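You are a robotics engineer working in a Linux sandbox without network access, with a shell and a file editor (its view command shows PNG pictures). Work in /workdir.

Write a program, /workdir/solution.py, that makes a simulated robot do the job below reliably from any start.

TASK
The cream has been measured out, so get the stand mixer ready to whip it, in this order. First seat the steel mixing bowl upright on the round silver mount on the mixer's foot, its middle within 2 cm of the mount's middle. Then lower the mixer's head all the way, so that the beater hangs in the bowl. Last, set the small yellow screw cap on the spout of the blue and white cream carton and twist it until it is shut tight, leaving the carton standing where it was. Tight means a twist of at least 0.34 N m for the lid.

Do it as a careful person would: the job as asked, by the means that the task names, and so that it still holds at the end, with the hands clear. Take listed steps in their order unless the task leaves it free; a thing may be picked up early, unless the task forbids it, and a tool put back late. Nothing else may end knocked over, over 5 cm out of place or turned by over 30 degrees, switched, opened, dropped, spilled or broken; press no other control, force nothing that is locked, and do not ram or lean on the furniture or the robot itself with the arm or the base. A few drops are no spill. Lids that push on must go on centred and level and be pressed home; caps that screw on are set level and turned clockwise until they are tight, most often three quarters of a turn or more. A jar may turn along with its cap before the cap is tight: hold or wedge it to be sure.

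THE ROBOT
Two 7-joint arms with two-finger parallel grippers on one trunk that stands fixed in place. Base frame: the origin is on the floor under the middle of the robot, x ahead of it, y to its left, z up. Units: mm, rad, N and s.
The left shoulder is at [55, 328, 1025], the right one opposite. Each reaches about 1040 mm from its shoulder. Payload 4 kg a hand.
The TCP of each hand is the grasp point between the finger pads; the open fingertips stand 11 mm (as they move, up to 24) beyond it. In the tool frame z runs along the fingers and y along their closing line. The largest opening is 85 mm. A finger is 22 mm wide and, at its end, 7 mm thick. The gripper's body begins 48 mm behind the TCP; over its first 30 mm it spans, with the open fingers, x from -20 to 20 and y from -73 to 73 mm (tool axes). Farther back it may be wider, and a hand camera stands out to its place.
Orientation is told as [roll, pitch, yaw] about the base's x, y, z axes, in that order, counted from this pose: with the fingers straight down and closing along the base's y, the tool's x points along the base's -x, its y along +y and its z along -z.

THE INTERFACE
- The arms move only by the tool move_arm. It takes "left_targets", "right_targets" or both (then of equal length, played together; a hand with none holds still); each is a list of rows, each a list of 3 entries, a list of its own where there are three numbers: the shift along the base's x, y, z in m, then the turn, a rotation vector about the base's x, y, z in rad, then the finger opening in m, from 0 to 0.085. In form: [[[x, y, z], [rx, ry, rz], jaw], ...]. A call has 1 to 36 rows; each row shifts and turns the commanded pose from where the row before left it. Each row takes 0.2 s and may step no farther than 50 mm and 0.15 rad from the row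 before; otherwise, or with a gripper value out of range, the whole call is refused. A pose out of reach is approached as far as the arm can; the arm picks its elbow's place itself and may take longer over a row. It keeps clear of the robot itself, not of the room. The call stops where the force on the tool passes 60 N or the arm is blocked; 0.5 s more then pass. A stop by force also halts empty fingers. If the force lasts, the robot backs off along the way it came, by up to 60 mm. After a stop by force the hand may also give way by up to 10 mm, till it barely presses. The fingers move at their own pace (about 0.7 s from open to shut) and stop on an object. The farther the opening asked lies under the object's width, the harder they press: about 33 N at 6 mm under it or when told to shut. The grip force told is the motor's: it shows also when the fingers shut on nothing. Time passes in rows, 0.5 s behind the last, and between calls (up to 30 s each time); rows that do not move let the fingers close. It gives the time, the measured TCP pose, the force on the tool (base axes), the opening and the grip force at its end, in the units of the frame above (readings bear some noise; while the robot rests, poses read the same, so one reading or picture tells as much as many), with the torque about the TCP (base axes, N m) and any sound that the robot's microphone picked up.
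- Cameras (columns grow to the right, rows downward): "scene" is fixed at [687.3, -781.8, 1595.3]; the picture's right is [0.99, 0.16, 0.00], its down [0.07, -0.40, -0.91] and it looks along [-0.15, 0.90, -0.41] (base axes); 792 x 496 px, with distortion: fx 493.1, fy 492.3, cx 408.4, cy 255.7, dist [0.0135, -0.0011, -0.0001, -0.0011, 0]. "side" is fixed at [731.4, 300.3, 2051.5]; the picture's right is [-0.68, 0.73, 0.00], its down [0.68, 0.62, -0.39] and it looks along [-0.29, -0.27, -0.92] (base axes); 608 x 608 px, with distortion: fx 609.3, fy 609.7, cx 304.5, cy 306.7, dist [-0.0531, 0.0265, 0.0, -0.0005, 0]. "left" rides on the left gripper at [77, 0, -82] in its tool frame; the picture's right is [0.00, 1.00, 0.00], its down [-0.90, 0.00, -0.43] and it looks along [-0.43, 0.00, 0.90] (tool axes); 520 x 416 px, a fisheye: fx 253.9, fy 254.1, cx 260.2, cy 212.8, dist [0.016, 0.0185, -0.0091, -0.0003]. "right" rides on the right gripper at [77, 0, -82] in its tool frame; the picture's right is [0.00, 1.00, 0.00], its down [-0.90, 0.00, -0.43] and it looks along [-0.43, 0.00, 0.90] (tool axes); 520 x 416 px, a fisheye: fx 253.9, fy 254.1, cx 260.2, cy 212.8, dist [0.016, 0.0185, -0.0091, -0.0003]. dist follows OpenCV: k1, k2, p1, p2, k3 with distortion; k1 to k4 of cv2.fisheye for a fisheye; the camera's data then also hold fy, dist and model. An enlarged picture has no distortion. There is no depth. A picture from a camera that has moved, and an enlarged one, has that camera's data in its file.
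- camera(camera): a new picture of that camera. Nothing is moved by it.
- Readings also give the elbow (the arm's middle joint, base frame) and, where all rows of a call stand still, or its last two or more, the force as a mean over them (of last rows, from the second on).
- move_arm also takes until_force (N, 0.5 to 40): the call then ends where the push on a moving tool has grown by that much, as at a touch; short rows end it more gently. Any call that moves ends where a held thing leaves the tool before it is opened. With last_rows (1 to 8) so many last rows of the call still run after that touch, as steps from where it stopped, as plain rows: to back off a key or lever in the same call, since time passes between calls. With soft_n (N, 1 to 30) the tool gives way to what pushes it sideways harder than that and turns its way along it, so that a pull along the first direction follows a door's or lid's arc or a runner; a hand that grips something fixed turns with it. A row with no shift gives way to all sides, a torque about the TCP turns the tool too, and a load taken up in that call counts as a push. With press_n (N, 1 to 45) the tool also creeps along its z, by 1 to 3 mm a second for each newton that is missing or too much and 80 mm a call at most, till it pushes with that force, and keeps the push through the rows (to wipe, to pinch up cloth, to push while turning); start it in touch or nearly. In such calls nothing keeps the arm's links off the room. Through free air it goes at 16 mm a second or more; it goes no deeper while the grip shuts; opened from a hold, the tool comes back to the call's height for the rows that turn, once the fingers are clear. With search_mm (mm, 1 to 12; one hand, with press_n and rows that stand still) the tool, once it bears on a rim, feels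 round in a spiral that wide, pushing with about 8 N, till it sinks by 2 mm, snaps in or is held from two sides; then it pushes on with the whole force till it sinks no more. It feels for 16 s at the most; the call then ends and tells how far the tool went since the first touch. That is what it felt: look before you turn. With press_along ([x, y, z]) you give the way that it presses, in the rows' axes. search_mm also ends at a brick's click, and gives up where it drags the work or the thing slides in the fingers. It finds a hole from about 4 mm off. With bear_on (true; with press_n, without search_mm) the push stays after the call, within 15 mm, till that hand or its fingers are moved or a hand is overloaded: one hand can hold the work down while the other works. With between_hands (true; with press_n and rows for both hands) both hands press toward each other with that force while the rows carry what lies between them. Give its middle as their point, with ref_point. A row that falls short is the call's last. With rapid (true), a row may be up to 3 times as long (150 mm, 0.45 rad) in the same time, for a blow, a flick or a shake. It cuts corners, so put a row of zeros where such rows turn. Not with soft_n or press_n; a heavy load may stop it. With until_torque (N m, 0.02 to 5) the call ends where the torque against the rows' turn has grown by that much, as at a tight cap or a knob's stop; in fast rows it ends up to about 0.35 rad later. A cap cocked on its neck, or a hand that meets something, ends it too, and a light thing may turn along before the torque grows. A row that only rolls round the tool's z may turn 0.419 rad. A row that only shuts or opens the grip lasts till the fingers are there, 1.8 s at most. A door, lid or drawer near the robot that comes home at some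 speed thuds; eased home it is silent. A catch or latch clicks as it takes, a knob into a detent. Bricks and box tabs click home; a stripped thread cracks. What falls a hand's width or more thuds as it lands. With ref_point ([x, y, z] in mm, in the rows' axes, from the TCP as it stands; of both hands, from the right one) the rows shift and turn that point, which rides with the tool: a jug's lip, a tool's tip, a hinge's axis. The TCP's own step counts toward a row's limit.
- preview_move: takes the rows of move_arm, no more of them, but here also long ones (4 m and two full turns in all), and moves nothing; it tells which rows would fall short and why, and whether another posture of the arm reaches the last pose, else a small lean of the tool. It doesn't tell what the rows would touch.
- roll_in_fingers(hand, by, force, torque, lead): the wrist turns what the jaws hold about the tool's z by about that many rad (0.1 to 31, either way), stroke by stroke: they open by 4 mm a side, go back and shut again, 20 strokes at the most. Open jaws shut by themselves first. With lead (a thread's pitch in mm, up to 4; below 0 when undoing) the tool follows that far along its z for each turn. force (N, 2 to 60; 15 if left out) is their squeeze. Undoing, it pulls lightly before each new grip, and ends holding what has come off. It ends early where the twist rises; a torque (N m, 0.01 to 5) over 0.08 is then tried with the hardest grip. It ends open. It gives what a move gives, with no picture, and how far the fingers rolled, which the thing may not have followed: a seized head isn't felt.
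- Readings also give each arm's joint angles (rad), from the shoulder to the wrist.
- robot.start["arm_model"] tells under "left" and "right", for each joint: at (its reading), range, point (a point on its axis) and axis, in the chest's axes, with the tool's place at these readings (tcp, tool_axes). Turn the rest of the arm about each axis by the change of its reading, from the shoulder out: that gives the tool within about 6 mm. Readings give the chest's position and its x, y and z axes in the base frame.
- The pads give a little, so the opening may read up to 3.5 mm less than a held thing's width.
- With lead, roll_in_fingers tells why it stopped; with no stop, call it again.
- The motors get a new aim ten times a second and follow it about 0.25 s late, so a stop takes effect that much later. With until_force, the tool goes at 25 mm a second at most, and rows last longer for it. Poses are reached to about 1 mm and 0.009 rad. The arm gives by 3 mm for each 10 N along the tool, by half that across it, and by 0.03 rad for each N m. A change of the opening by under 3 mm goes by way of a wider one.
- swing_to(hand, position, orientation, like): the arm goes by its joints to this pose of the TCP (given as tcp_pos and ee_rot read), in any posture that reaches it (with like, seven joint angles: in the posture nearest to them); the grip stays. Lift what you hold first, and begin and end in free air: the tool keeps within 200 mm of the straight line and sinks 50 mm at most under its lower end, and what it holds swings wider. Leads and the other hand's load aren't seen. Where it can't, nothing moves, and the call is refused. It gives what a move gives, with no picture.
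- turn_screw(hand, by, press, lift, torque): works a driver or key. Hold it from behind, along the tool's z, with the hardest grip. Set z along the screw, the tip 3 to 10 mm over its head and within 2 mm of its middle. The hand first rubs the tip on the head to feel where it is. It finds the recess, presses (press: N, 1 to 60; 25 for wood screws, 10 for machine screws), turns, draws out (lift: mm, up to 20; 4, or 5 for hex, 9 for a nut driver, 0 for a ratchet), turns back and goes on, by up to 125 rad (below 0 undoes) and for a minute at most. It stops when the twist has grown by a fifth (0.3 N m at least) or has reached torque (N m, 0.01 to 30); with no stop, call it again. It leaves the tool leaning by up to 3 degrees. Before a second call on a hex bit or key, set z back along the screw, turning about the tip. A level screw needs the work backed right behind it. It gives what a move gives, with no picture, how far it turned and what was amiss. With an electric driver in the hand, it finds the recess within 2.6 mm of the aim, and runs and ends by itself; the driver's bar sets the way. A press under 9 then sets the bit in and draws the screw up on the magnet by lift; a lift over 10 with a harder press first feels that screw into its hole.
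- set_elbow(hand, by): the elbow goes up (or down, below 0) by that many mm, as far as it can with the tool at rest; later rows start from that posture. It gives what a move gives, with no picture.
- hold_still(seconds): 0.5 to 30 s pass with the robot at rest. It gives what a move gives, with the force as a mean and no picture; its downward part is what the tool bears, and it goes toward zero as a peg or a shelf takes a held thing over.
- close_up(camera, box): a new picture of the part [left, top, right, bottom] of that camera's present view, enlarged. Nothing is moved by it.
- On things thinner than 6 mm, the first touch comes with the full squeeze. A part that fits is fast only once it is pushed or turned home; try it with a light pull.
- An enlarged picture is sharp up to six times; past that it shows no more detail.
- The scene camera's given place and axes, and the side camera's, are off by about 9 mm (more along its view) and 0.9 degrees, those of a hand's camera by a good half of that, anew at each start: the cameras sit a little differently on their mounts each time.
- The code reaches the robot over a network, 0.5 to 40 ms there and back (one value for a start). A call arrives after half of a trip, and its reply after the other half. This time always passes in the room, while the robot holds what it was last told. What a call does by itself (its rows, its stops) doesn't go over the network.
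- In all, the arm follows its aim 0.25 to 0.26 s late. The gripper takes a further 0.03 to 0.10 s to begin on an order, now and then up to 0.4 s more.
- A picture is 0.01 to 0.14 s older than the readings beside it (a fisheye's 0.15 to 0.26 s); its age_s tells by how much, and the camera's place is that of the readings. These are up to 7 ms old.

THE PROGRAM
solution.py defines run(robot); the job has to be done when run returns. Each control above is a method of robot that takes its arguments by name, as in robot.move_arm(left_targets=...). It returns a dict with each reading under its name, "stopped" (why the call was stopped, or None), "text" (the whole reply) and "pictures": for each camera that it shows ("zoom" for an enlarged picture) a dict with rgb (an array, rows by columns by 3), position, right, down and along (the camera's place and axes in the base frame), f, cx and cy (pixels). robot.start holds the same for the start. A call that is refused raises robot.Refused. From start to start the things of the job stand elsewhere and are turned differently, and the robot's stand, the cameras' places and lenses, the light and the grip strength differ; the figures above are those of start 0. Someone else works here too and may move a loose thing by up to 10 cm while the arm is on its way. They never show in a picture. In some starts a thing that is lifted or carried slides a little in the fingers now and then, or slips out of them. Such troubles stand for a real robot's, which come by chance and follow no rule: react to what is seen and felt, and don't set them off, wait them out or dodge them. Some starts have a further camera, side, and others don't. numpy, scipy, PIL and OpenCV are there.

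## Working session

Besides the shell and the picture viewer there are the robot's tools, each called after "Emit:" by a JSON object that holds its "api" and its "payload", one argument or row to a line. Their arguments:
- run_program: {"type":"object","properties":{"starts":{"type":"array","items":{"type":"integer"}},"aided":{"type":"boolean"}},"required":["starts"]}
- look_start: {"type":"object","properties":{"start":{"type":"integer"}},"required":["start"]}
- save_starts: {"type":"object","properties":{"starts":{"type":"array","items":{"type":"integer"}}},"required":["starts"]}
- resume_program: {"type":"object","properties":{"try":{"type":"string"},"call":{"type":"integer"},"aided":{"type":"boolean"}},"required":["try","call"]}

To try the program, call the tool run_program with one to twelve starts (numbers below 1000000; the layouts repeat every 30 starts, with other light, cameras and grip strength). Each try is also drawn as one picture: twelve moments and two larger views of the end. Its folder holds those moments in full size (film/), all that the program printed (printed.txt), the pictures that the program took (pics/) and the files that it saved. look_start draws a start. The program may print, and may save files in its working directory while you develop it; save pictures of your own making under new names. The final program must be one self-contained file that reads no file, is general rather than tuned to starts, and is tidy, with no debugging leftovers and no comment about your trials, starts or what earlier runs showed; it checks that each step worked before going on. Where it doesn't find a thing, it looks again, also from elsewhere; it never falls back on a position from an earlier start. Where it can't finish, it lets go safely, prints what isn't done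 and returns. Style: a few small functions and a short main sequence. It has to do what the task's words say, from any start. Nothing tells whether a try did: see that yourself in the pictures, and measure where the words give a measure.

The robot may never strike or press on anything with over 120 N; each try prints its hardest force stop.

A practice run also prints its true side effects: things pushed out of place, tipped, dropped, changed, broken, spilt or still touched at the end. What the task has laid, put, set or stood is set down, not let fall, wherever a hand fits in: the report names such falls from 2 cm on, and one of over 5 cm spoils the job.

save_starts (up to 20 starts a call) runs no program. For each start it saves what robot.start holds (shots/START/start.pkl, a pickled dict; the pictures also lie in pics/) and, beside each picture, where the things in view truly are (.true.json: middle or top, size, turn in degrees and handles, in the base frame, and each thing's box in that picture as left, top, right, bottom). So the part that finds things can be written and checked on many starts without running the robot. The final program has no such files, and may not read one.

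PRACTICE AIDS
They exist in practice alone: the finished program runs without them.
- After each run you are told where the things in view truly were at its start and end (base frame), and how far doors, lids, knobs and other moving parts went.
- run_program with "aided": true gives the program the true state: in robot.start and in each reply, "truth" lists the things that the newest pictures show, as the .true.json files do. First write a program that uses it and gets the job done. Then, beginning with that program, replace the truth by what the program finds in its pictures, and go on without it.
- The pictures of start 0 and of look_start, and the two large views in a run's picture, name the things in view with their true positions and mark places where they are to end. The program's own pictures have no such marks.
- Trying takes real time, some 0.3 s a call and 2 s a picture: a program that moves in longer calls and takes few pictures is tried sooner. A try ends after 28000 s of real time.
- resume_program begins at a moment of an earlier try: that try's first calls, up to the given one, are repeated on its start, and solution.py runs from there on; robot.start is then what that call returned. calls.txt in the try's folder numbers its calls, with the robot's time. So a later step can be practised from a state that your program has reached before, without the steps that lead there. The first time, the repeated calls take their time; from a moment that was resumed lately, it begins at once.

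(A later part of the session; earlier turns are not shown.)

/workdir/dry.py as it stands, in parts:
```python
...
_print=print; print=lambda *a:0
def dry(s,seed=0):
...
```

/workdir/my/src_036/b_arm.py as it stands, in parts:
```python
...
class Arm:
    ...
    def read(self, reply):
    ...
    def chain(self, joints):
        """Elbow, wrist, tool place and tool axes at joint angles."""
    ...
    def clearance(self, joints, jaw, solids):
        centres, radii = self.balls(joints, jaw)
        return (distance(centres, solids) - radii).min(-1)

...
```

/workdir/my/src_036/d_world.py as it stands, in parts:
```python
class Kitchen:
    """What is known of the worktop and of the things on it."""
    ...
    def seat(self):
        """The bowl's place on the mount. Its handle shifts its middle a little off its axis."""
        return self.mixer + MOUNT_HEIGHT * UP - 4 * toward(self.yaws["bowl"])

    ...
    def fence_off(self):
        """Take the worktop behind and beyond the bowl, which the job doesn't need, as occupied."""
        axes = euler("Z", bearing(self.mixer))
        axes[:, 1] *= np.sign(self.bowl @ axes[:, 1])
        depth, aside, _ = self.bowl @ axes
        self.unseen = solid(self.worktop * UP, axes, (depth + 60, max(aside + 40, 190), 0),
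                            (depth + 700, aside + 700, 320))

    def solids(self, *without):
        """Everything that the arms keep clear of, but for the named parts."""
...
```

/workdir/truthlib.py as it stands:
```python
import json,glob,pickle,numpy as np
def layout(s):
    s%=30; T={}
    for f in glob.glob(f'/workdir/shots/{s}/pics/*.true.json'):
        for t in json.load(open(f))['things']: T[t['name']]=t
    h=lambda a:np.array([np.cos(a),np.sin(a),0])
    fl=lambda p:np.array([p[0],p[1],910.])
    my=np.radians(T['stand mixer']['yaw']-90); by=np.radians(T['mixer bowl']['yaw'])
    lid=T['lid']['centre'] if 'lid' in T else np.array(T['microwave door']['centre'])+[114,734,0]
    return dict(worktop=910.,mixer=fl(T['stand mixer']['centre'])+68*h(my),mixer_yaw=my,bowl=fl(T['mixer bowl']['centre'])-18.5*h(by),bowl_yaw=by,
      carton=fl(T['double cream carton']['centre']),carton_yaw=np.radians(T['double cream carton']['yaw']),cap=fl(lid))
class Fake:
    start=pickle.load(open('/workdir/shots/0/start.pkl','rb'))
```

```bash
cd /workdir && cat src/c_see.py src/d_world.py
```

```text
# ---------------------------------------------------------------- seeing

class View:
    """An enlarged picture from a hand camera."""

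    def __init__(self, arm, picture):
        self.arm, self.rgb, self.pos = arm, picture["rgb"], picture["position"]
        self.axes = np.column_stack([picture[key] for key in ("right", "down", "along")])
        focus = picture["f"]
        self.lens = np.array([[focus, 0, picture["cx"]], [0, focus, picture["cy"]], [0, 0, 1]])

    def logs(self):
        return np.log(self.rgb + np.float32(20))

    def pose(self):
        """The camera's place and axes, corrected for the way it sits on its mount."""
        shift, turn = np.split(self.arm.camera_error, 2)
        return self.pos + self.axes @ shift, self.axes @ euler("xyz", *turn / 500)

    def homography(self, origin, scale=1.0):
        """Maps a level grid with that origin and cell size to pixels."""
        pos, axes = self.pose()
        return self.lens @ axes.T @ np.column_stack([*scale * np.eye(3)[:2], origin - pos])

    def ground(self, pixels, height):
        """The places on a level plane that pixels show."""
        to_ground = np.linalg.inv(self.homography(height * UP))
        return cv2.perspectiveTransform(pixels[None], to_ground)[0]

    def from_above(self, image, origin, cell, count):
        """An image of this view, laid onto a level grid."""
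        return cv2.warpPerspective(image, self.homography(origin, cell), (count, count), None,
                                   cv2.INTER_LINEAR | cv2.WARP_INVERSE_MAP, borderValue=np.nan)


def shared_spots(views):
    """For pairs of views from different places, the pixels that show the same spot."""
    sift, matcher = cv2.SIFT_create(1200, contrastThreshold=0.02), cv2.BFMatcher()
    spots = [(view, *sift.detectAndCompute(view.rgb, None)) for view in views]
    for (a, a_spots, a_codes), (b, b_spots, b_codes) in combinations(spots, 2):
        if norm(a.pos - b.pos) > 50 and min(len(a_spots), len(b_spots)) > 10:
            pixels = [(a_spots[m.queryIdx].pt, b_spots[m.trainIdx].pt)
                      for m, rival in matcher.knnMatch(a_codes, b_codes, 2)
                      if m.distance < 0.7 * rival.distance]
            if len(pixels) > 10:
                yield a, b, *np.swapaxes(pixels, 0, 1)


def calibrate(arms, views):
    """Fit the cameras' mounting errors so that the worktop's pattern agrees; returns its height."""
    def misfit(height):
        return np.concatenate([a.ground(p, height) - b.ground(q, height) for a, b, p, q in pairs])

    def residuals(values):
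        arms[0].camera_error, arms[1].camera_error = values[1:7], values[7:]
        return np.r_[misfit(values[0])[fitting].ravel(), values[1:] / 4]

    pairs = list(shared_spots(views))
    if not pairs:
        raise Failed("the worktop is not to be seen")
    height = max(range(600, 1100, 10), key=lambda z: np.sum(norm(misfit(z), axis=1) < 20))
    values = np.r_[height, np.zeros(12)]
    for tolerance in (40, 8, 2):
        fitting = norm(misfit(values[0]), axis=1) < tolerance
        values = least_squares(residuals, values, loss="cauchy", f_scale=tolerance / 4).x
    return values[0]


def brightness(logs):
    return logs.mean(-1)


def blueness(logs):
    return 2 * (logs[..., 2] - logs[..., 0]).clip(0.15, 0.5)


def yellowness(logs):
    return (logs[..., 1] - logs[..., 2]).clip(0.45, 1.2)


def smoothness(logs):
    grain = abs(logs - cv2.GaussianBlur(logs, None, 2)).mean(-1)
    return -cv2.GaussianBlur(grain.clip(0, 0.06), None, 2) * 20


def ring(radius):
    """A circle as complex points. Outlines run anticlockwise round the side with more of a tone."""
    return radius * np.exp(2j * pi * np.linspace(0, 1, 360))


def line(*corners):
    return np.linspace(corners[:-1], corners[1:], 120, axis=1).ravel()


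# A thing is known by outlines, each with its height and the tone that shows it.
OUTLINES = {
    "bowl": [(BOWL_HEIGHT, brightness, ring(BOWL_RADIUS + 1.5))],
    "handle": [(136, brightness, line(104 - 7j, 138 - 7j, 138 + 7j, 104 + 7j))],
    "mixer": [(MOUNT_HEIGHT, brightness, ring(MOUNT_RADIUS))],
    "foot": [(FOOT_HEIGHT, smoothness, line(-230 - 120j, 105 - 120j, 105 + 120j, -230 + 120j))],
    "carton": [(CARTON_TOP, blueness, 26.5 * line(1 + 1j, -1 + 1j, -1 - 1j, 1 - 1j, 1 + 1j)),
               (CARTON_TOP + 1.5, blueness, ring(16)[::-1])],
    "cap": [(CAP_HEIGHT - 1, yellowness, ring(13)), (1, yellowness, ring(13))]}
LEAST_SCORE = {"bowl": 0.42, "mixer": 0.6, "carton": 0.5, "cap": 0.17}


def edge_map(views, tone, origin, cell, count):
    """Where, and which way, the tone rises on a level grid, from views taken at one place."""
    total, seen = np.zeros((count, count, 2), np.float32), 1e-6
    for view in views:
        image = tone(view.logs())
        image = cv2.GaussianBlur(image, None, 0.6 * cell * view.lens[0, 0] / (view.pos - origin)[2])
        grid = view.from_above(image, origin, cell, count)
        rise = np.dstack([cv2.Sobel(grid, -1, 1, 0), cv2.Sobel(grid, -1, 0, 1)])
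        rise /= np.hypot(norm(rise, axis=2, keepdims=True), 0.6)
        total, seen = total + np.nan_to_num(rise), seen + np.isfinite(rise)
    return cv2.GaussianBlur(np.float32(total / seen), None, 0.9 / cell)


def stencil(outline, half):
    """Inward normals of an outline on a grid, with a total length of one."""
    grid = np.zeros((2 * half + 1, 2 * half + 1), np.complex64)
    cells = np.round((outline[1:] + outline[:-1]) / 2) + half * (1 + 1j)
    np.add.at(grid, (cells.imag.astype(int), cells.real.astype(int)), 1j * np.diff(outline))
    return np.dstack([grid.real, grid.imag]) / abs(grid).sum()


def match(name, shots, centre, reach, yaws, cell):
    """Score, place and yaw of a thing's best fit, as high as centre and within reach of it."""
    cells, scores = int(reach / cell), 0
    for height, tone, outline in OUTLINES[name]:
        half = int(abs(outline).max() / cell) + 2
        origin = centre + height * UP - (cells + half) * cell * LEVEL
        stencils = [stencil(outline * np.exp(1j * yaw) / cell, half) for yaw in yaws]
        maps = [edge_map(views, tone, origin, cell, 2 * (cells + half) + 1) for views in shots]
        scores += np.array([[cv2.matchTemplate(edges, normals, cv2.TM_CCORR)
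                             for normals in stencils] for edges in maps])
    turn, row, column = np.unravel_index((scores.clip(0)**2).sum(0).argmax(), scores.shape[1:])
    place = centre + cell * np.array([column - cells, row - cells, 0])
    return scores[:, turn, row, column].max() / len(OUTLINES[name]), place, yaws[turn]


def is_plain(view, centre, radius):
    """Whether a level disc shows no grooves and no edges."""
    cells = 8 * radius
    grid = view.from_above(brightness(view.logs()), centre - radius * LEVEL, 0.25, cells)
    detail = abs(cv2.GaussianBlur(grid, None, 2) - cv2.GaussianBlur(grid, None, 6))
    return detail[np.hypot(*np.indices(grid.shape) - cells / 2) < cells / 2].mean() < 0.035


def photograph(arm, boxes):
    """A shot: views of parts of the hand camera's picture, taken once the arm has come to rest."""
    arm.load(1)
    replies = (arm.robot.close_up(camera=arm.name, box=list(map(int, box))) for box in boxes)
    return [View(arm, reply["pictures"]["zoom"]) for reply in replies]


def overview(arm):
    return photograph(arm, [(20, 80, 180, 290), (175, 60, 345, 250), (340, 80, 500, 290)])


def zoom(arm, target, radius):
    """A shot of a ball in the room; it is empty unless the hand camera looks down on that."""
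    sight = target - arm.pos - arm.rot @ CAMERA_PLACE
    x, y, z = sight @ arm.rot @ CAMERA_AXES
    side = np.hypot(x, y)
    pixel = FISHEYE_SIZE / 2 + FISHEYE_FOCUS * np.arctan2(side, z) * np.array([x, y]) / side
    if np.any(abs(pixel / FISHEYE_SIZE - 0.5) > 0.46) or sight[2] > -0.4 * norm(sight):
        return []
    half = np.clip(FISHEYE_FOCUS * radius / np.hypot(side, z), 40, 125)
    pixel = np.clip(pixel, half + 15, FISHEYE_SIZE - half - 15)
    return photograph(arm, [(*pixel - half, *pixel + half)])


class Kitchen:
    """What is known of the worktop and of the things on it."""

    def __init__(self, robot):
        self.arms = left, right = Arm(robot, "left"), Arm(robot, "right")
        left.other, right.other = right, left
        self.worktop = self.mixer = self.bowl = self.carton = self.cap = self.unseen = None
        self.yaws, self.head_angle, self.cap_handled = {}, HEAD_RAISED, False

    def head_frame(self, angle):
        yaw = self.yaws["mixer"]
        return self.mixer + euler("Z", yaw) @ HINGE, euler("ZY", yaw, -angle)

    def seat(self):
        """The bowl's place on the mount. Its handle shifts its middle a little off its axis."""
        return self.mixer + MOUNT_HEIGHT * UP - 4 * toward(self.yaws["bowl"])

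    def bowl_offset(self):
        return norm((self.bowl - self.seat()) * LEVEL)

    def cap_on_spout(self):
        return norm(self.cap - self.carton - CAP_SEATED * UP) < 6

    def fence_off(self):
        """Take the worktop behind and beyond the bowl, which the job doesn't need, as occupied."""
        axes = euler("Z", bearing(self.mixer))
        axes[:, 1] *= np.sign(self.bowl @ axes[:, 1])
        depth, aside, _ = self.bowl @ axes
        self.unseen = solid(self.worktop * UP, axes, (depth + 60, max(aside + 40, 190), 0),
                            (depth + 700, aside + 700, 320))

    def solids(self, *without):
        """Everything that the arms keep clear of, but for the named parts."""
        parts = {"worktop": solid(self.worktop * UP, np.eye(3), (-2e3, -2e3, -2e3), (2e3, 2e3, 0)),
                 "unseen": self.unseen}
        if self.mixer is not None:
            body = self.mixer, euler("Z", self.yaws["mixer"])
            head = self.head_frame(self.head_angle)
            parts.update(foot=solid(*body, (-240, -122, 0), (107, 122, 40), 30),
                         column=solid(*body, (-235, -48, 0), (-115, 48, 232), 15),
                         head=solid(*head, (-48, -63, 0), (275, 63, 116), 10),
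                         dial=solid(*head, (20, 60, 26), (80, 90, 86)),
                         hub=solid(*head, (162, -43, -24), (248, 43, 0), 43),
                         beater=solid(head[0], head[1] @ euler("Y", pi / 2),
                                      (65, -59, 200), (180, 59, 210), 35),
                         bar=solid(*head, (275, -39, 51), (308, 39, 61), 10))
        if self.bowl is not None:
            body = self.bowl, euler("Z", self.yaws["bowl"])
            parts.update(bowl=solid(*body, (-100, -100, 20), (100, 100, BOWL_HEIGHT), 100),
                         handle=solid(*body, (90, -7, 55), (138, 7, 140)))
        if self.carton is not None:
            parts.update(carton=solid(self.carton, euler("Z", self.yaws["carton"]),
                                      (-29, -29, 0), (29, 29, CARTON_TOP), 3),
                         spout=solid(self.carton, np.eye(3), (-14, -14, 0), (14, 14, 138), 14))
        return [part for name, part in parts.items() if part and name not in without]

    def note(self, name, shots, centres, reach):
        """Take a thing's place from the shots; tells whether they show it."""
        turns = radians(range(-40, 50, 10)) if name == "carton" else np.zeros(1)
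        score, place, yaw = max((match(name, shots, centre, reach, turns, 2) for centre in centres),
                                key=lambda found: found[0])
        if score < LEAST_SCORE[name]:
            return False
        if name in ("carton", "cap"):
            _, place, self.yaws[name] = match(name, shots, place, 5, yaw + turns / 6, 0.4)
        elif reach > 100:
            part, cell = ("handle", 2) if name == "bowl" else ("foot", 4)
            self.yaws[name] = match(part, shots, place, 4, radians(range(-180, 180)), cell)[2]
        setattr(self, name, place)
        return True

    def glance(self, name, reach=12):
        """Measure a thing afresh with the hands where they are; tells whether it is still there."""
        place, (height, _, outline) = getattr(self, name), OUTLINES[name][0]
        target, size = place + height * UP, 1.4 * abs(outline).max() + reach
        return any(self.note(name, [zoom(arm, target, size)], [place], reach)
                   for arm in sorted(self.arms, key=lambda arm: norm(arm.pos - target)))

    def confirm(self, name, reach=12):
        if not self.glance(name, reach):
            raise Failed(f"the {name} is not where it was expected")

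    def search(self, names, shots=()):
        """Look for things all over the worktop, from one lookout after the other."""
        shots, lookouts = list(shots), list(product(LOOKOUTS, self.arms))[len(shots):]
        while names:
            if len(shots) >= 4:
                middle = np.array([500, 0, self.worktop])
                levels = {"bowl": middle + np.outer((0, FOOT_HEIGHT, MOUNT_HEIGHT), UP)}
                names = [n for n in names if not self.note(n, shots, levels.get(n, [middle]), 800)]
            if names and not lookouts:
                raise Failed(f"the {names[0]} is nowhere to be seen")
            if names:
                lookout, arm = lookouts.pop(0)
                known = lookout[0] < 200 or "mixer" not in names
                if known and arm.ease(*arm.lookout(*lookout), arm.jaw, self.solids()) > 5:
                    self.park(arm, lookout)
                    shots.append(overview(arm))

    def find(self, *names):
        self.search([name for name in names if not self.glance(name)])

    def park(self, arm, lookout=ASIDE):
        pos, rot = arm.lookout(*lookout)
        if norm(pos - arm.pos) > 10:
            arm.travel(pos, rot, self.solids())
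```

```bash
cd /workdir && cat dev/trace.py; grep -n -E "see carton|travel|swing|park|plan|STEP|Trouble" runs/040_start312/trace.txt | cut -c1-230 | head -90
```

```text
# ---- development tracing
import pickle as _pk, sys as _sys, time as _time
np.set_printoptions(precision=1,suppress=True,linewidth=250)
_log=open('trace.txt','w'); _views=[]
def _say(*a): print(*a,file=_log,flush=True)
def _where():
    f=_sys._getframe(2); o=[]
    while f and f.f_code.co_name!='run':
        if f.f_code.co_name[0] not in '<_': o.append(f.f_code.co_name)
        f=f.f_back
    return '/'.join([n for n in o[::-1] if n not in('follow','attempt')][1:4])
class _Robot:
    def __init__(s,r): s.r=r; s.start=r.start; s.Refused=r.Refused; s.n=0
    def __getattr__(s,name):
        def _call(**k):
            s.n+=1
            try: r=getattr(s.r,name)(**k)
            except s.r.Refused as e: _say(f'#{s.n} {name} REFUSED {e}',{a:np.round(b,2).tolist() for a,b in k.items() if a in ('position','like')}); raise
            for t in r.get('truth',[]): _T[t['name']]=t
            h=k.get('hand') or ('left' if 'left_targets' in k else 'right' if 'right_targets' in k else None)
            if h:
                ex=[l[:170] for l in r['text'].split('\n') if not l.startswith(('left_','right_','chest','clock','left joints','right joints'))]
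                _say(f"#{s.n} {r['clock']} {h[0]} {_where()} {np.array(r[h+'_tcp_pos'])} F{np.array(r[h+'_wrist_force'])} T{r[h+'_ft_torque']} o{r[h+'_opening']} g{r[h+'_gripper_force']}",*ex,*([r[h+'_joint angles']] if name=='swing_to' else []))
            return r
        return _call
_T={}
_names={'bowl':'mixer bowl','mixer':'stand mixer','carton':'double cream carton','cap':'lid'}
_match=match
def match(name,shots,centre,reach,yaws,cell):
    r=_match(name,shots,centre,reach,yaws,cell); t=_T.get(_names.get(name)); e=''
    if t:
        p=np.array(t['centre']); y=radians(t['yaw'])
        p=p+(68*toward(y-pi/2) if name=='mixer' else -18.5*toward(y) if name=='bowl' else 0)
        e=f"err{(r[1]-p)[:2]} true z{p[2]} yaw{t['yaw']} tilt{t['tilt']}"
    _say(f'   see {name} {shots[0][0].arm.name[0] if len(shots)==1 and shots[0] else ""} {r[0]:.2f} {r[1]} {np.degrees(r[2]):.0f}',e)
    return r
_photograph=photograph
def photograph(arm,boxes):
    v=_photograph(arm,boxes)
    _views.extend((arm.robot.n,arm.name,_where(),x.rgb,x.pos,x.axes,x.lens,arm.pos,arm.rot,dict(_T)) for x in v); return v
def _wrap(name,fmt):
    f=globals()[name]
    def _g(*a,**k):
        r=f(*a,**k); _say('  ',name,fmt(r,*a)); return r
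    globals()[name]=_g
_D=lambda x:np.round(np.degrees(x))
_wrap('calibrate',lambda r,arms,v:f'{r:.1f} {arms[0].camera_error} {arms[1].camera_error}')
_wrap('best',lambda i,what,ease,*a:f'{what} ease {ease[i]:.0f}')
_wrap('plan_bowl_release',lambda r,*a:f'{_D(r[:2])} {r[2]}')
_wrap('plan_bowl_pick',lambda r,*a:f'{_D(r[0])} {r[1]}')
_wrap('plan_head',lambda r,*a:f'{r[0].name} {np.array(r[1])}')
_wrap('plan_cap',lambda r,*a:f'{r[0].name} {_D(r[1])} twist {_D(r[2:5])} hold {_D(r[5][:2])} {r[5][2]}')
_wrap('is_plain',lambda r,*a:r)
_wrap('plan_turn',lambda r,*a:f'{r[0].name} {_D(r[1])} {_D(a[2:])}')
_load=Arm.load
def _l(s,count=3):
    r=_load(s,count)
    if count>1: _say(f'   load {s.name[0]} F{r[0]} T{np.round(r[1]*100)} other T{np.round(np.array(s.robot.last[s.other.name+"_ft_torque"])*100) if 0 else ""}')
    return r
Arm.load=_l
_Failed=Failed.__init__
Failed.__init__=lambda s,m:(_say('!! FAILED',m),_Failed(s,m))[1]
_run=run
def run(robot):
    for t in robot.start.get('truth',[]): _T[t['name']]=t
    try: _run(_Robot(robot))
    finally: _pk.dump(_views,open('views.pkl','wb'))
3:#9 12.3 l swing [ 341.3  157.9 1398.6] F[0.1 0.1 0.3] T[0.0, -0.01, -0.04] o4.4 g0.1 [0.99, -0.239, -0.026, 1.154, 0.513, 1.648, -0.621]
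4:#14 20.4 r swing [ 341.6 -157.2 1398. ] F[ 0.2 -0.2 -1. ] T[0.02, -0.01, -0.01] o5.4 g0.1 [0.969, -0.237, -0.038, 1.155, 0.51, 1.644, -0.614]
5:#19 27.4 l swing [ 318.4  498.  1378.9] F[-0.3 -0.3  0. ] T[-0.02, -0.02, 0.01] o4.4 g0.0 [-1.045, -0.236, 0.003, 1.15, -0.475, 1.742, 0.649]
6:#24 34.3 r swing [ 318.4 -497.4 1378.4] F[0.6 0.1 0.2] T[0.0, -0.01, 0.0] o5.4 g0.0 [-1.042, -0.234, 0.009, 1.15, -0.478, 1.745, 0.649]
7:#29 37.5 l swing [ 353.7  234.7 1420.7] F[-0.5  0.5 -0.4] T[-0.04, -0.01, -0.01] o4.4 g0.0 [-0.49, -0.237, 0.007, 1.154, -0.838, 1.817, 0.902]
8:#34 40.7 r swing [ 353.1 -234.9 1421. ] F[ 0.7 -0.1  0.2] T[0.01, -0.03, 0.01] o5.4 g0.1 [-0.487, -0.237, 0.009, 1.15, -0.836, 1.819, 0.908]
16:   see carton  0.78 [682.  264.  910.3] 30 err[-1.  1.] true z976.0 yaw-63.0 tilt0
17:   see carton  0.39 [682.  264.  910.3] 27 err[-1.  1.] true z976.0 yaw-63.0 tilt0
21:   see carton l 0.76 [682.  264.  910.3] 30 err[-1.  1.] true z976.0 yaw-63.0 tilt0
22:   see carton l 0.35 [682.  263.6 910.3] 27 err[-1.   0.6] true z976.0 yaw-63.0 tilt0
24:   plan_bowl_release [48. 46.] 1.0
26:   plan_bowl_pick 8.0 [ 566.8 -218.1  910.3]
28:#44 73.7 r pinch_bowl/travel/swing [ 509.9 -314.4 1300.3] F[ 0.6  0.  -0.3] T[0.03, 0.0, -0.01] o30.6 g0.1 [-0.422, -0.112, -0.012, 1.513, -0.724, 1.213, 0.878]
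29:#45 76.2 r pinch_bowl/travel/swing [ 568.3 -388.  1133.7] F[0.6 0.4 0. ] T[0.01, -0.01, -0.01] o30.6 g0.0 [-0.384, 0.009, -0.082, 1.874, -0.581, 0.59, 0.82]
30:#46 79.5 r pinch_bowl/travel/glide [ 627.2 -388.5 1134.5] F[ 0.7 -0.4 -0.4] T[0.0, -0.02, -0.01] o30.6 g0.1
48:#65 131.7 r leave_bowl/park/travel [ 818.2 -141.5 1158.1] F[ 0.  -0.7  0.4] T[0.03, 0.02, 0.0] o29.8 g0.0
49:#66 133.8 r leave_bowl/park/travel [ 609.2 -246.7 1342.4] F[-0.1 -0.4 -0.5] T[0.02, 0.04, -0.01] o29.8 g0.0 [-0.281, 0.286, -0.124, 0.876, -0.627, 1.485, 0.866]
50:#67 136.0 r leave_bowl/park/travel [ 353.3 -234.7 1421.2] F[0.2 0.  0.4] T[-0.01, 0.02, -0.03] o29.8 g0.1 [-0.463, -0.237, 0.023, 1.152, -0.829, 1.812, 0.899]
54:   plan_head left [-0.3  0.6 -1.6]
55:#72 140.9 r park/travel/swing [ 317.7 -497.4 1378.7] F[ 0.3  0.  -0.3] T[0.03, 0.0, 0.0] o29.8 g0.1 [-1.037, -0.236, 0.014, 1.15, -0.478, 1.745, 0.651]
57:#74 144.8 l travel/swing [ 411.   214.6 1430.3] F[-0.6 -0.3  0.3] T[-0.03, 0.01, -0.01] o38.4 g0.1 [-0.23, -0.18, 0.016, 1.112, -0.691, 1.599, 0.382]
58:#75 147.0 l travel/swing [ 461.4  169.9 1450.5] F[-0.7 -0.5 -0.8] T[0.01, 0.04, -0.02] o38.4 g0.1 [-0.031, -0.127, -0.019, 1.079, -0.565, 1.377, -0.122]
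59:#76 149.0 l travel/swing [ 507.9  186.8 1430.4] F[0.  0.3 0.7] T[0.03, 0.0, -0.01] o38.4 g0.1 [-0.049, -0.058, -0.101, 1.042, -0.396, 1.316, -0.557]
60:#77 151.0 l travel/swing [ 551.5  196.9 1417.5] F[0.4 0.3 0.8] T[0.01, 0.0, 0.02] o38.4 g0.1 [-0.014, 0.012, -0.162, 1.007, -0.199, 1.244, -1.009]
61:#78 153.2 l travel/swing [ 631.5  127.9 1430.7] F[-0.8 -0.7  0.2] T[0.0, 0.03, 0.0] o38.4 g0.0 [0.307, 0.152, -0.086, 0.934, 0.105, 1.023, -1.55]
62:#79 155.5 l travel/swing [ 662.9   -7.  1458.5] F[-0.4 -0.2  0.3] T[-0.03, -0.02, 0.01] o38.4 g0.0 [0.623, 0.288, -0.017, 0.859, 0.41, 0.81, -2.08]
63:#80 158.8 l travel/glide/move [ 714.5   -6.4 1428.5] F[ 0.4  0.  -0.8] T[-0.01, -0.02, 0.02] o38.4 g0.0
70:#87 185.6 l park/travel/glide [ 501.6  -13.  1197.8] F[ 0.7  0.8 -0.5] T[0.02, -0.01, -0.03] o38.0 g0.0
71:#88 188.5 l park/travel/swing [ 649.3  165.3 1077.7] F[ 0.2 -0.1  1. ] T[0.01, 0.01, 0.02] o37.6 g0.2 [1.375, 0.513, 1.215, 1.923, -0.061, 0.082, -1.316]
72:#89 190.4 l park/travel/swing [585.5 362.1 994.6] F[-0.4 -0.5  0.2] T[-0.05, 0.03, -0.03] o37.8 g0.1 [0.892, 0.391, 1.028, 1.93, -0.173, 0.447, -1.066]
73:#90 192.4 l park/travel/swing [485.2 442.2 958.5] F[0.  0.1 0.1] T[0.02, 0.01, 0.0] o37.6 g0.0 [0.386, 0.319, 0.82, 1.901, -0.333, 0.824, -0.796]
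74:#91 194.4 l park/travel/swing [ 484.6  501.5 1044.9] F[-0.3  0.1 -0.5] T[0.0, 0.04, -0.01] o38.0 g0.1 [-0.056, 0.209, 0.588, 1.709, -0.405, 1.068, -0.351]
75:#92 196.4 l park/travel/swing [ 458.5  558.6 1154.3] F[-0.4  0.5 -0.3] T[0.03, 0.01, -0.01] o38.0 g0.0 [-0.496, 0.126, 0.361, 1.499, -0.496, 1.312, 0.105]
76:#93 198.8 l park/travel/swing [ 317.7  497.4 1378.5] F[ 0.   0.4 -0.6] T[-0.01, -0.06, 0.03] o37.6 g0.0 [-1.044, -0.241, 0.014, 1.161, -0.483, 1.738, 0.656]
77:   see carton l 0.38 [692.  275.6 910.3] 10 err[-1.  -5.4] true z976.0 yaw-78.0 tilt0
78:   see carton  0.00 [670.  251.6 910.3] -40 err[-23.  -29.4] true z976.0 yaw-78.0 tilt0
81:#98 203.2 l find/search/park [ 334.3  448.  1329.3] F[-0.3  0.   0.3] T[0.02, -0.01, 0.0] o37.6 g0.1 [-0.454, -0.236, 0.061, 1.223, -0.115, 1.71, 0.314]
82:#99 205.4 l find/search/park [ 359.1  403.  1309. ] F[-0.3  0.4 -0.8] T[0.04, 0.0, -0.02] o37.6 g0.0 [0.141, -0.236, 0.113, 1.299, 0.25, 1.669, -0.023]
83:#100 207.2 l find/search/park [ 377.2  283.2 1350.9] F[ 0.2 -0.5  0. ] T[-0.01, 0.02, 0.01] o37.6 g0.0 [0.56, -0.236, 0.04, 1.225, 0.386, 1.663, -0.319]
84:#101 209.0 l find/search/park [ 341.   158.1 1398.2] F[ 0.4 -0.5 -0.2] T[0.04, -0.02, 0.0] o37.6 g0.1 [0.99, -0.236, -0.031, 1.152, 0.52, 1.653, -0.625]
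85:#106 212.3 r find/search/park [ 321.4 -481.2 1365.4] F[ 0.  -0.5  0.1] T[-0.01, 0.03, -0.01] o29.8 g0.0 [-0.532, -0.244, 0.084, 1.14, -0.106, 1.712, 0.298]
86:#107 214.2 r find/search/park [ 343.8 -473.5 1381.3] F[ 0.7 -0.3 -0.7] T[0.0, 0.04, 0.01] o29.8 g0.0 [-0.014, -0.248, 0.154, 1.121, 0.274, 1.686, -0.061]
87:#108 216.2 r find/search/park [ 383.3 -318.5 1387.4] F[ 0.  -0.8 -0.3] T[0.0, 0.01, 0.02] o29.8 g0.1 [0.473, -0.239, 0.058, 1.133, 0.389, 1.672, -0.335]
88:#109 218.4 r find/search/park [ 341.2 -157.2 1398.5] F[-0.1 -0.7  0.5] T[-0.01, 0.02, -0.01] o29.8 g0.1 [0.988, -0.237, -0.03, 1.152, 0.513, 1.648, -0.62]
89:#114 221.6 l find/search/park [ 339.8  190.8 1373. ] F[ 0.2 -0.3 -0.9] T[-0.03, -0.03, 0.01] o37.6 g0.1 [0.483, -0.239, -0.094, 1.134, 0.145, 1.674, -0.267]
90:#115 223.5 l find/search/park [ 344.4  206.  1375.1] F[-0.4 -0.3  0.9] T[0.0, 0.0, 0.01] o37.9 g0.0 [0.016, -0.239, -0.148, 1.112, -0.208, 1.709, 0.072]
91:#116 225.4 l find/search/park [ 368.   356.3 1374. ] F[ 0.4 -0.3 -0.4] T[-0.02, 0.0, -0.02] o37.3 g0.0 [-0.482, -0.234, -0.051, 1.129, -0.332, 1.724, 0.353]
92:#117 227.6 l find/search/park [ 318.2  497.7 1378.4] F[-0.2 -0.1 -0.9] T[-0.02, -0.01, -0.04] o38.0 g0.1 [-1.044, -0.241, 0.009, 1.161, -0.478, 1.735, 0.653]
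93:#122 230.6 r find/search/park [ 345.4 -227.5 1383.2] F[ 0.7 -0.7  0.5] T[0.0, 0.03, -0.02] o29.8 g0.0 [0.531, -0.232, -0.058, 1.091, 0.262, 1.738, -0.269]
94:#123 232.4 r find/search/park [ 335.3 -279.8 1380.4] F[ 0.1 -0.6 -0.3] T[0.03, 0.01, -0.01] o29.8 g0.1 [0.124, -0.234, -0.073, 1.044, 0.04, 1.822, 0.054]
95:#124 234.5 r find/search/park [ 346.4 -384.6 1371. ] F[-0.3 -0.6 -0.7] T[-0.02, -0.03, 0.04] o29.8 g0.1 [-0.428, -0.234, -0.016, 1.098, -0.206, 1.782, 0.344]
96:#125 236.8 r find/search/park [ 317.6 -497.4 1378.3] F[-0.3  0.1 -0.6] T[0.01, -0.02, 0.01] o29.8 g0.1 [-1.042, -0.236, 0.012, 1.154, -0.48, 1.745, 0.654]
97:   see carton  0.79 [692.  282.  910.3] 10 err[-1.  1.] true z976.0 yaw-78.0 tilt0
98:   see carton  0.39 [691.6 282.4 910.3] 12 err[-1.4  1.4] true z976.0 yaw-78.0 tilt0
100:   plan_cap left 10.0 twist [20. 60. 70.] hold [24. 82.] 60.0
103:#132 249.7 r travel/swing [ 516.2 -439.1 1368.9] F[ 0.   0.8 -0.2] T[0.0, 0.0, 0.0] o85.4 g0.0 [-0.618, -0.044, -0.01, 1.213, -0.599, 1.326, 0.644]
104:#133 251.7 r travel/swing [ 667.8 -260.7 1332. ] F[-0.6 -0.3 -0.2] T[0.03, -0.01, 0.01] o85.4 g0.0 [-0.133, 0.148, 0.017, 1.279, -0.71, 0.897, 0.639]
105:#134 253.5 r travel/swing [ 695.8  -28.2 1352.6] F[0.5 0.2 0.1] T[0.0, 0.03, -0.02] o85.4 g0.1 [0.243, 0.264, -0.065, 1.243, -0.707, 0.525, 0.496]
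106:#135 256.1 r travel/swing [ 613.3  210.  1368.2] F[-0.1  1.  -0.2] T[-0.02, 0.01, -0.03] o85.4 g0.1 [0.686, 0.377, -0.056, 1.21, -0.688, 0.169, 0.319]
107:#136 258.3 r travel/swing [ 640.7  254.2 1188.7] F[-0.9 -0.9 -0.7] T[0.0, -0.04, -0.03] o85.4 g0.0 [0.867, 0.602, -0.009, 1.4, -0.745, -0.347, 0.396]
108:#137 260.5 r travel/swing [ 606.8  240.7 1031.6] F[ 0.1 -0.4  0.1] T[0.0, 0.04, -0.02] o85.4 g0.1 [1.037, 0.827, 0.016, 1.587, -0.829, -0.864, 0.508]
109:#138 263.9 r travel/glide/move [632.8 255.7 979.2] F[-0.1 -0.6  0.3] T[0.0, 0.03, -0.01] o85.4 g0.1
111:#140 267.6 l fetch_cap/take_cap/travel [ 548.7  605.6 1267.9] F[ 0.1  0.  -0.6] T[-0.01, 0.0, -0.02] o37.7 g0.0 [-0.592, 0.4, 0.03, 0.712, -0.178, 1.651, 0.082]
112:#141 269.3 l fetch_cap/take_cap/travel [ 730.6  451.2 1137.6] F[-0.7 -1.1 -0.2] T[-0.01, -0.02, 0.01] o37.8 g0.0 [-0.173, 0.709, 0.04, 0.588, -0.04, 1.499, -0.166]
113:#142 271.1 l fetch_cap/take_cap/travel [814.9 191.9 982.1] F[ 0.6 -0.7 -0.6] T[-0.03, -0.03, -0.04] o37.8 g0.0 [0.236, 1.012, 0.003, 0.48, 0.141, 1.333, -0.419]
126:   see carton l 0.87 [691.6 282.4 910.3] 10 err[-1.4  1.4] true z976.0 yaw-78.0 tilt0
127:   see carton l 0.41 [692.  281.6 910.3] 12 err[-1.   0.6] true z976.0 yaw-78.0 tilt0
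129:   see carton l 0.89 [692.  281.6 910.3] 10 err[-1.   0.6] true z976.0 yaw-78.0 tilt0
130:   see carton l 0.41 [692.4 281.6 910.3] 12 err[-0.6  0.6] true z976.0 yaw-78.0 tilt0
132:   see carton  0.00 [680.4 269.6 910.3] -40 err[-12.6 -11.4] true z976.0 yaw-78.0 tilt0
133:   see carton l 0.88 [692.4 281.6 910.3] 10 err[-0.6  0.6] true z976.0 yaw-78.0 tilt0
134:   see carton l 0.40 [692.4 281.6 910.3] 12 err[-0.6  0.6] true z976.0 yaw-78.0 tilt0
136:   see carton  0.00 [680.4 269.6 910.3] -40 err[-12.6 -12.4] true z977.0 yaw-78.0 tilt1
137:   see carton l 0.86 [692.4 283.6 910.3] 10 err[-0.6  1.6] true z977.0 yaw-78.0 tilt1
138:   see carton l 0.40 [691.6 282.8 910.3] 12 err[-1.4  0.8] true z977.0 yaw-78.0 tilt1
156:#182 359.1 l park/travel/glide [816.9 190.6 998. ] F[ 0.1  0.8 -0.2] T[0.0, -0.01, 0.0] o47.0 g0.0
157:#183 362.1 l park/travel/swing [ 592.   532.8 1156.6] F[-0.3  0.4  0.4] T[-0.01, 0.02, -0.01] o47.0 g0.1 [-0.326, 0.553, 0.082, 0.759, -0.038, 1.689, 0.026]
158:#184 365.6 l park/travel/swing [ 318.1  497.4 1378.6] F[-0.4  1.2  0.8] T[0.04, 0.0, 0.0] o47.0 g0.1 [-1.056, -0.239, 0.003, 1.157, -0.483, 1.742, 0.654]
159:#185 368.9 r park/travel/glide [ 607.6  241.2 1031.3] F[ 0.7 -0.2  0. ] T[-0.02, 0.0, 0.02] o85.1 g0.0
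160:#186 371.2 r park/travel/swing [ 669.7  201.8 1218. ] F[0.5 0.2 0.1] T[0.01, 0.02, 0.01] o85.1 g0.0 [0.935, 0.567, 0.145, 1.424, -0.866, -0.412, 0.52]
161:#187 373.2 r park/travel/swing [ 668.2  109.6 1418.4] F[1.  0.1 0. ] T[0.01, 0.02, 0.02] o85.1 g0.1 [0.799, 0.305, 0.225, 1.279, -0.895, 0.014, 0.552]
162:#188 375.4 r park/travel/swing [ 645.4  -61.2 1489.3] F[ 0.5 -0.1  0.8] T[0.0, 0.0, 0.02] o85.1 g0.1 [0.412, 0.099, 0.178, 1.215, -0.836, 0.529, 0.618]
163:#189 377.7 r park/travel/swing [ 538.3 -199.6 1518.7] F[1.  0.8 0.1] T[-0.03, 0.0, 0.01] o85.1 g0.1 [0.086, -0.103, 0.187, 1.141, -0.766, 1.044, 0.663]
164:#190 379.7 r park/travel/swing [ 466.  -389.3 1443.5] F[-0.5  0.1  0.7] T[-0.02, 0.02, -0.02] o85.1 g0.1 [-0.449, -0.178, 0.122, 1.161, -0.62, 1.384, 0.656]
165:#191 381.9 r park/travel/swing [ 317.9 -496.7 1378.8] F[-0.6 -0.4  0.3] T[0.0, 0.02, -0.02] o85.1 g0.1 [-1.049, -0.241, 0.007, 1.159, -0.482, 1.74, 0.649]
166:   see carton l 0.72 [691.6 276.8 910.3] 20 err[-0.4 -2.2] true z977.0 yaw-67.0 tilt1
167:   see carton l 0.37 [691.2 279.2 910.3] 23 err[-0.8  0.2] true z977.0 yaw-67.0 tilt1
171:   plan_turn left 0.0 [40. 40.  0.]
173:#197 388.3 l right_cap/cap_is_upright/travel [ 563.7  533.4 1195.7] F[-0.7 -0.2 -0.6] T[-0.02, 0.03, -0.02] o37.7 g0.0 [-0.565, 0.305, -0.072, 1.1, -0.209, 1.389, -0.019]
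174:#198 390.8 l right_cap/cap_is_upright/travel [ 711.1  417.5 1141. ] F[-0.3 -0.1  0.1] T[-0.03, -0.03, 0.01] o37.7 g0.1 [-0.168, 0.476, -0.04, 1.054, -0.002, 1.103, -0.173]
```

```bash
cd /workdir && sed -n 62,77p runs/040_start312/trace.txt | cut -c1-260; cat runs/040_start312/printed.txt | tail -20; cat dry.sh; cat dry.py; cat dev/ed.py; ls runs/040_start312
```

```text
#79 155.5 l travel/swing [ 662.9   -7.  1458.5] F[-0.4 -0.2  0.3] T[-0.03, -0.02, 0.01] o38.4 g0.0 [0.623, 0.288, -0.017, 0.859, 0.41, 0.81, -2.08]
#80 158.8 l travel/glide/move [ 714.5   -6.4 1428.5] F[ 0.4  0.  -0.8] T[-0.01, -0.02, 0.02] o38.4 g0.0
#81 161.7 l glide/move [ 759.5  -21.4 1412.6] F[0.4 0.9 0.1] T[0.02, -0.01, 0.03] o38.4 g0.1
#82 163.2 l grip [ 759.5  -21.4 1412.6] F[ 1.1 -0.1 -0.9] T[0.0, 0.02, -0.03] o14.4 g0.0
#83 176.3 l  [ 613.6  -30.2 1202.9] F[-0.2  0.1 -4. ] T[0.03, 0.05, 0.02] o14.7 g2.0 heard: click
#84 179.1 l touch_down/move [ 613.7  -30.  1195.9] F[ 0.1 -0.6  3.5] T[0.05, -0.03, -0.01] o14.7 g1.2 stopped in row 11 (left hand): the force on the tool changed by as much as was asked; the commanded pose now lies on the row's line, as far along as the tool 
#85 180.2 l move [ 613.9  -29.8 1198. ] F[-0.2  0.   0.8] T[-0.02, 0.0, 0.01] o37.6 g0.2
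#86 182.3 l move [ 562.   -11.9 1198. ] F[0.2 0.3 0.4] T[0.01, -0.02, -0.01] o37.6 g0.1
#87 185.6 l park/travel/glide [ 501.6  -13.  1197.8] F[ 0.7  0.8 -0.5] T[0.02, -0.01, -0.03] o38.0 g0.0
#88 188.5 l park/travel/swing [ 649.3  165.3 1077.7] F[ 0.2 -0.1  1. ] T[0.01, 0.01, 0.02] o37.6 g0.2 [1.375, 0.513, 1.215, 1.923, -0.061, 0.082, -1.316]
#89 190.4 l park/travel/swing [585.5 362.1 994.6] F[-0.4 -0.5  0.2] T[-0.05, 0.03, -0.03] o37.8 g0.1 [0.892, 0.391, 1.028, 1.93, -0.173, 0.447, -1.066]
#90 192.4 l park/travel/swing [485.2 442.2 958.5] F[0.  0.1 0.1] T[0.02, 0.01, 0.0] o37.6 g0.0 [0.386, 0.319, 0.82, 1.901, -0.333, 0.824, -0.796]
#91 194.4 l park/travel/swing [ 484.6  501.5 1044.9] F[-0.3  0.1 -0.5] T[0.0, 0.04, -0.01] o38.0 g0.1 [-0.056, 0.209, 0.588, 1.709, -0.405, 1.068, -0.351]
#92 196.4 l park/travel/swing [ 458.5  558.6 1154.3] F[-0.4  0.5 -0.3] T[0.03, 0.01, -0.01] o38.0 g0.0 [-0.496, 0.126, 0.361, 1.499, -0.496, 1.312, 0.105]
#93 198.8 l park/travel/swing [ 317.7  497.4 1378.5] F[ 0.   0.4 -0.6] T[-0.01, -0.06, 0.03] o37.6 g0.0 [-1.044, -0.241, 0.014, 1.161, -0.483, 1.738, 0.656]
   see carton l 0.38 [692.  275.6 910.3] 10 err[-1.  -5.4] true z976.0 yaw-78.0 tilt0
The bowl is seated, 4 mm from its place on the mount.
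The head is down.
Trouble: the cap did not go onto the spout
The cap is tight: 0.53 N m after 265 degrees.
cd /workdir; export OMP_NUM_THREADS=1 OPENBLAS_NUM_THREADS=1; (python dry.py $1 $(seq 0 14) > my/d1.txt & python dry.py $1 $(seq 15 29) > my/d2.txt; wait); cat my/d1.txt my/d2.txt | tr -s ' '
import sys,time,glob
from truthlib import *
exec(''.join(open(f).read() for f in sorted(glob.glob('/workdir/src/[a-f]_*.py'))))
np.set_printoptions(precision=0,suppress=True)
log=[]; D=lambda x:np.round(np.degrees(x)).astype(int)
def put(a,pos,rot): a.pos,a.rot,a.joints=pos,rot,a.posture(pos,rot)
def follow(a,poses,jaw=None,**k):
    if jaw is not None: a.jaw=jaw; a.opening=jaw if jaw else {'pinch_bowl':6,'hold_carton':57}.get(sys._getframe(2).f_code.co_name,27)
    a.force=-7*(a.opening==6)*UP
    for p in poses:
        g0=min(a.gap(a.posture(q,p[1]),a.opening,a.other.balls(a.other.joints,a.other.opening)) for q in np.linspace(a.pos,p[0],6)) if np.allclose(a.rot,p[1],atol=.01) else 99
        if a.opening==27 and (c:=a.clearance(a.posture(*p),27,K.solids('worktop','spout','carton')))<3: log.append(f'CAP{c:.0f}')
        if a.opening==27 and p[0][2]>1130: log.append(f'HIGH{p[0][2]:.0f}')
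        if g0<5: log.append(f'gap{g0:.0f}')
        put(a,*p); g=a.gap(a.joints,a.opening,a.other.balls(a.other.joints,a.other.opening))
        if g<5: log.append(f'GAP{g:.0f}')
        if norm(a.chain(a.joints)[2]-a.pos)>1: log.append('REACH')
def swing(a,j): a.joints=j; a.pos,a.rot=a.chain(j)[2:]
Arm.follow,Arm.swing=follow,swing
Arm.load=lambda a,n=3:np.array([[0,0,-7*(a.opening==6)],[0,0,0]])
def td(a,depth,force=4):
    w=sys._getframe(1).f_code.co_name
    put(a,a.pos-{'set_bowl_down':depth-15,'lower_head':8,'take_cap':14,'set_cap':12 if depth==20 else 8.5}.get(w,5)*UP,a.rot); return True
Arm.touch_down=td
Kitchen.glance=lambda *a:True
def tighten_cap(arm,cap,tilt,heading,stroke): put(arm,*cap_grasp(cap,heading-stroke,tilt)); return .5,5
_b=best
def best(what,ease,cost,enough=20):
    i=_b(what,ease,cost,enough); log.append(f'{what[:4]}{ease[i]:.0f}'); return i
_r=Arm.route
def route(a,ends,spread,limits,solids,margin=30,postures=np.asarray):
    o=a.other.balls(a.other.joints,a.other.opening); room=lambda n:np.minimum(a.clearance(j:=postures(n),a.opening,solids),a.gap(j,a.opening,o))
    try: r=_r(a,ends,spread,limits,solids,margin,postures)
    except Failed: log.append(f'ends{room(np.array(ends))}'); raise
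    P=[ends[0],*r]; m=min(room(np.linspace(p,q,40)).min() for p,q in zip(P,P[1:]))
    if m<margin/2: log.append(f'ROUTE:{sys._getframe(2).f_code.co_name}:{m:.0f}{room(np.array(ends))}')
    return r
Arm.route=route
for nm,fm in dict(plan_bowl_release=lambda r:f'{D(r[:2])}{r[2]:+.0f}',plan_head=lambda r:f'{r[0].name[0]}{D(r[1][0])},{r[1][1]}',plan_cap=lambda r:f'{r[0].name[0]}{D(r[1])}{D(r[2:5])}h{D(r[5][:2])}{r[5][2]:.0f} a{D(wrap(4*(K.yaws["carton"]-r[5][0]))/4)}').items():
    def mk(f,fm):
        def g(*a,**k): r=f(*a,**k); log.append(fm(r)) if fm(r) not in log else log.pop(); return r
        return g
    globals()[nm]=mk(globals()[nm],fm)
_print=print; print=lambda *a:0
def dry(s,seed=0):
    global K; K=k=Kitchen(Fake); L=layout(s); k.__dict__.update(L); k.yaws={n:L[n+'_yaw'] for n in('mixer','bowl','carton')}; k.fence_off(); log.clear(); t=time.time()
    if seed:
        rng=np.random.default_rng(seed*100+s); n=rng.choice(['bowl','carton','cap']); p0=L[n]; ax=euler('Z',L['bowl_yaw']-pi/2)
        for _ in range(200):
            p=p0+rng.uniform(50,100)*toward(rng.uniform(0,7)); r={'bowl':100,'carton':45,'cap':20}[n]; w=(p-L['cap'])@ax+[720,240,0]
            if distance(p+30*UP,k.solids('worktop',n,*{'bowl':['handle','unseen'],'carton':['spout'],'cap':[]}[n]))>r+10 and 400+r*.7<w[0]<980 and w[1]<335 and np.hypot(max(592-w[0],0),max(w[1]+307,0))>r and (n=='cap' or norm(p-L['cap'])>r+20): setattr(k,n,p); log.append(f'{n}{(p-p0)[:2]}'); break
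    for a in k.arms: put(a,*a.lookout(*ACROSS)); a.opening=a.jaw=5
    try:
        for st in (seat_bowl,lower_head,cap_carton,let_go): st(k); log.append('|')
    except Failed as e: log.append('FAIL '+str(e))
    _print(s,*log,f'{time.time()-t:.0f}s',flush=True)
if __name__=='__main__':
    for s in (map(int,sys.argv[2:]) if sys.argv[2:] else range(30)): dry(s,int(sys.argv[1]))
def sub(p,*pairs):
    s=open(p).read()
    for a,b in pairs:
        assert a in s,(p,a); s=s.replace(a,b)
    open(p,'w').write(s)
def cut(p,a,b,new):
    s=open(p).read(); i=s.index(a); j=s.index(b,i) if b else len(s); open(p,'w').write(s[:i]+new+s[j:])
A,B,C,D,E,F=(f'/workdir/src/{n}.py' for n in 'a_head b_arm c_see d_world e_plan f_steps'.split())
calls.txt
film
film.png
pics
printed.txt
solution.py
trace.txt
views.pkl
```

```bash
cd /workdir && cat > dev/chk312.py <<'EOF'
import sys; sys.argv=['x']
exec(open('/workdir/dry.py').read().split("if __name__")[0])
k=Kitchen(Fake); L=layout(12); k.__dict__.update(L); k.yaws={n:L[n+'_yaw'] for n in('mixer','bowl','carton')}; k.fence_off(); k.head_angle=0; k.bowl=k.seat()
a=k.arms[0]; a.opening=38
_print(L)
J=np.array([[1.375, 0.513, 1.215, 1.923, -0.061, 0.082, -1.316],[0.892, 0.391, 1.028, 1.93, -0.173, 0.447, -1.066],[0.386, 0.319, 0.82, 1.901, -0.333, 0.824, -0.796],[-0.056, 0.209, 0.588, 1.709, -0.405, 1.068, -0.351]])*a.signs
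J=np.r_[[2*J[0]-J[1]],J]
for p,q in zip(J,J[1:]):
    js=np.linspace(p,q,12)
    _print(a.chain(p)[2],a.clearance(js,38,k.solids()), a.clearance(js,38,k.solids('carton','spout')))
EOF
python dev/chk312.py 2>&1 | tail; PYTHONPATH=. python dev/chk312.py; grep -n -A1 "^ *8[6-9]" runs/040_start312/calls.txt | cut -c1-300 | head
```

```text
{'worktop': 910.0, 'mixer': array([720., -30., 910.]), 'mixer_yaw': np.float64(-3.141592653589793), 'bowl': array([ 615., -292.,  910.]), 'bowl_yaw': np.float64(1.5707963267948966), 'carton': array([683., 263., 910.]), 'carton_yaw': np.float64(-1.0995574287564276), 'cap': array([820., 190., 910.])}
[ 557.  -88. 1200.] [36. 26.  5.  2.  6.  3.  3. 24. 34. 50. 52. 44.] [36. 26.  5.  2.  6.  3.  3. 24. 34. 50. 52. 55.]
[ 641.  175. 1084.] [44. 30. 19. 11.  9.  1. -3. 16. 27. 39. 53. 55.] [55. 55. 55. 55. 55. 55. 55. 55. 55. 55. 55. 55.]
[576. 367. 999.] [55. 53. 47. 43. 39. 35. 32. 29. 27. 26. 25. 25.] [55. 53. 47. 43. 39. 35. 32. 29. 27. 26. 25. 25.]
[476. 443. 962.] [25. 31. 37. 44. 51. 55. 55. 55. 55. 55. 55. 55.] [25. 31. 37. 44. 51. 55. 55. 55. 55. 55. 55. 55.]
86:86 182.3 s move_arm
87:87 185.6 s move_arm
88:88 188.5 s swing_to
89:89 190.4 s swing_to
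90-90 192.4 s swing_toTraceback (most recent call last):
  File "/workdir/dev/chk312.py", line 2, in <module>
    exec(open('/workdir/dry.py').read().split("if __name__")[0])
    ~~~~^^^^^^^^^^^^^^^^^^^^^^^^^^^^^^^^^^^^^^^^^^^^^^^^^^^^^^^^
  File "<string>", line 3, in <module>
  File "<string>", line 8, in <module>
ModuleNotFoundError: No module named 'cv2'
```

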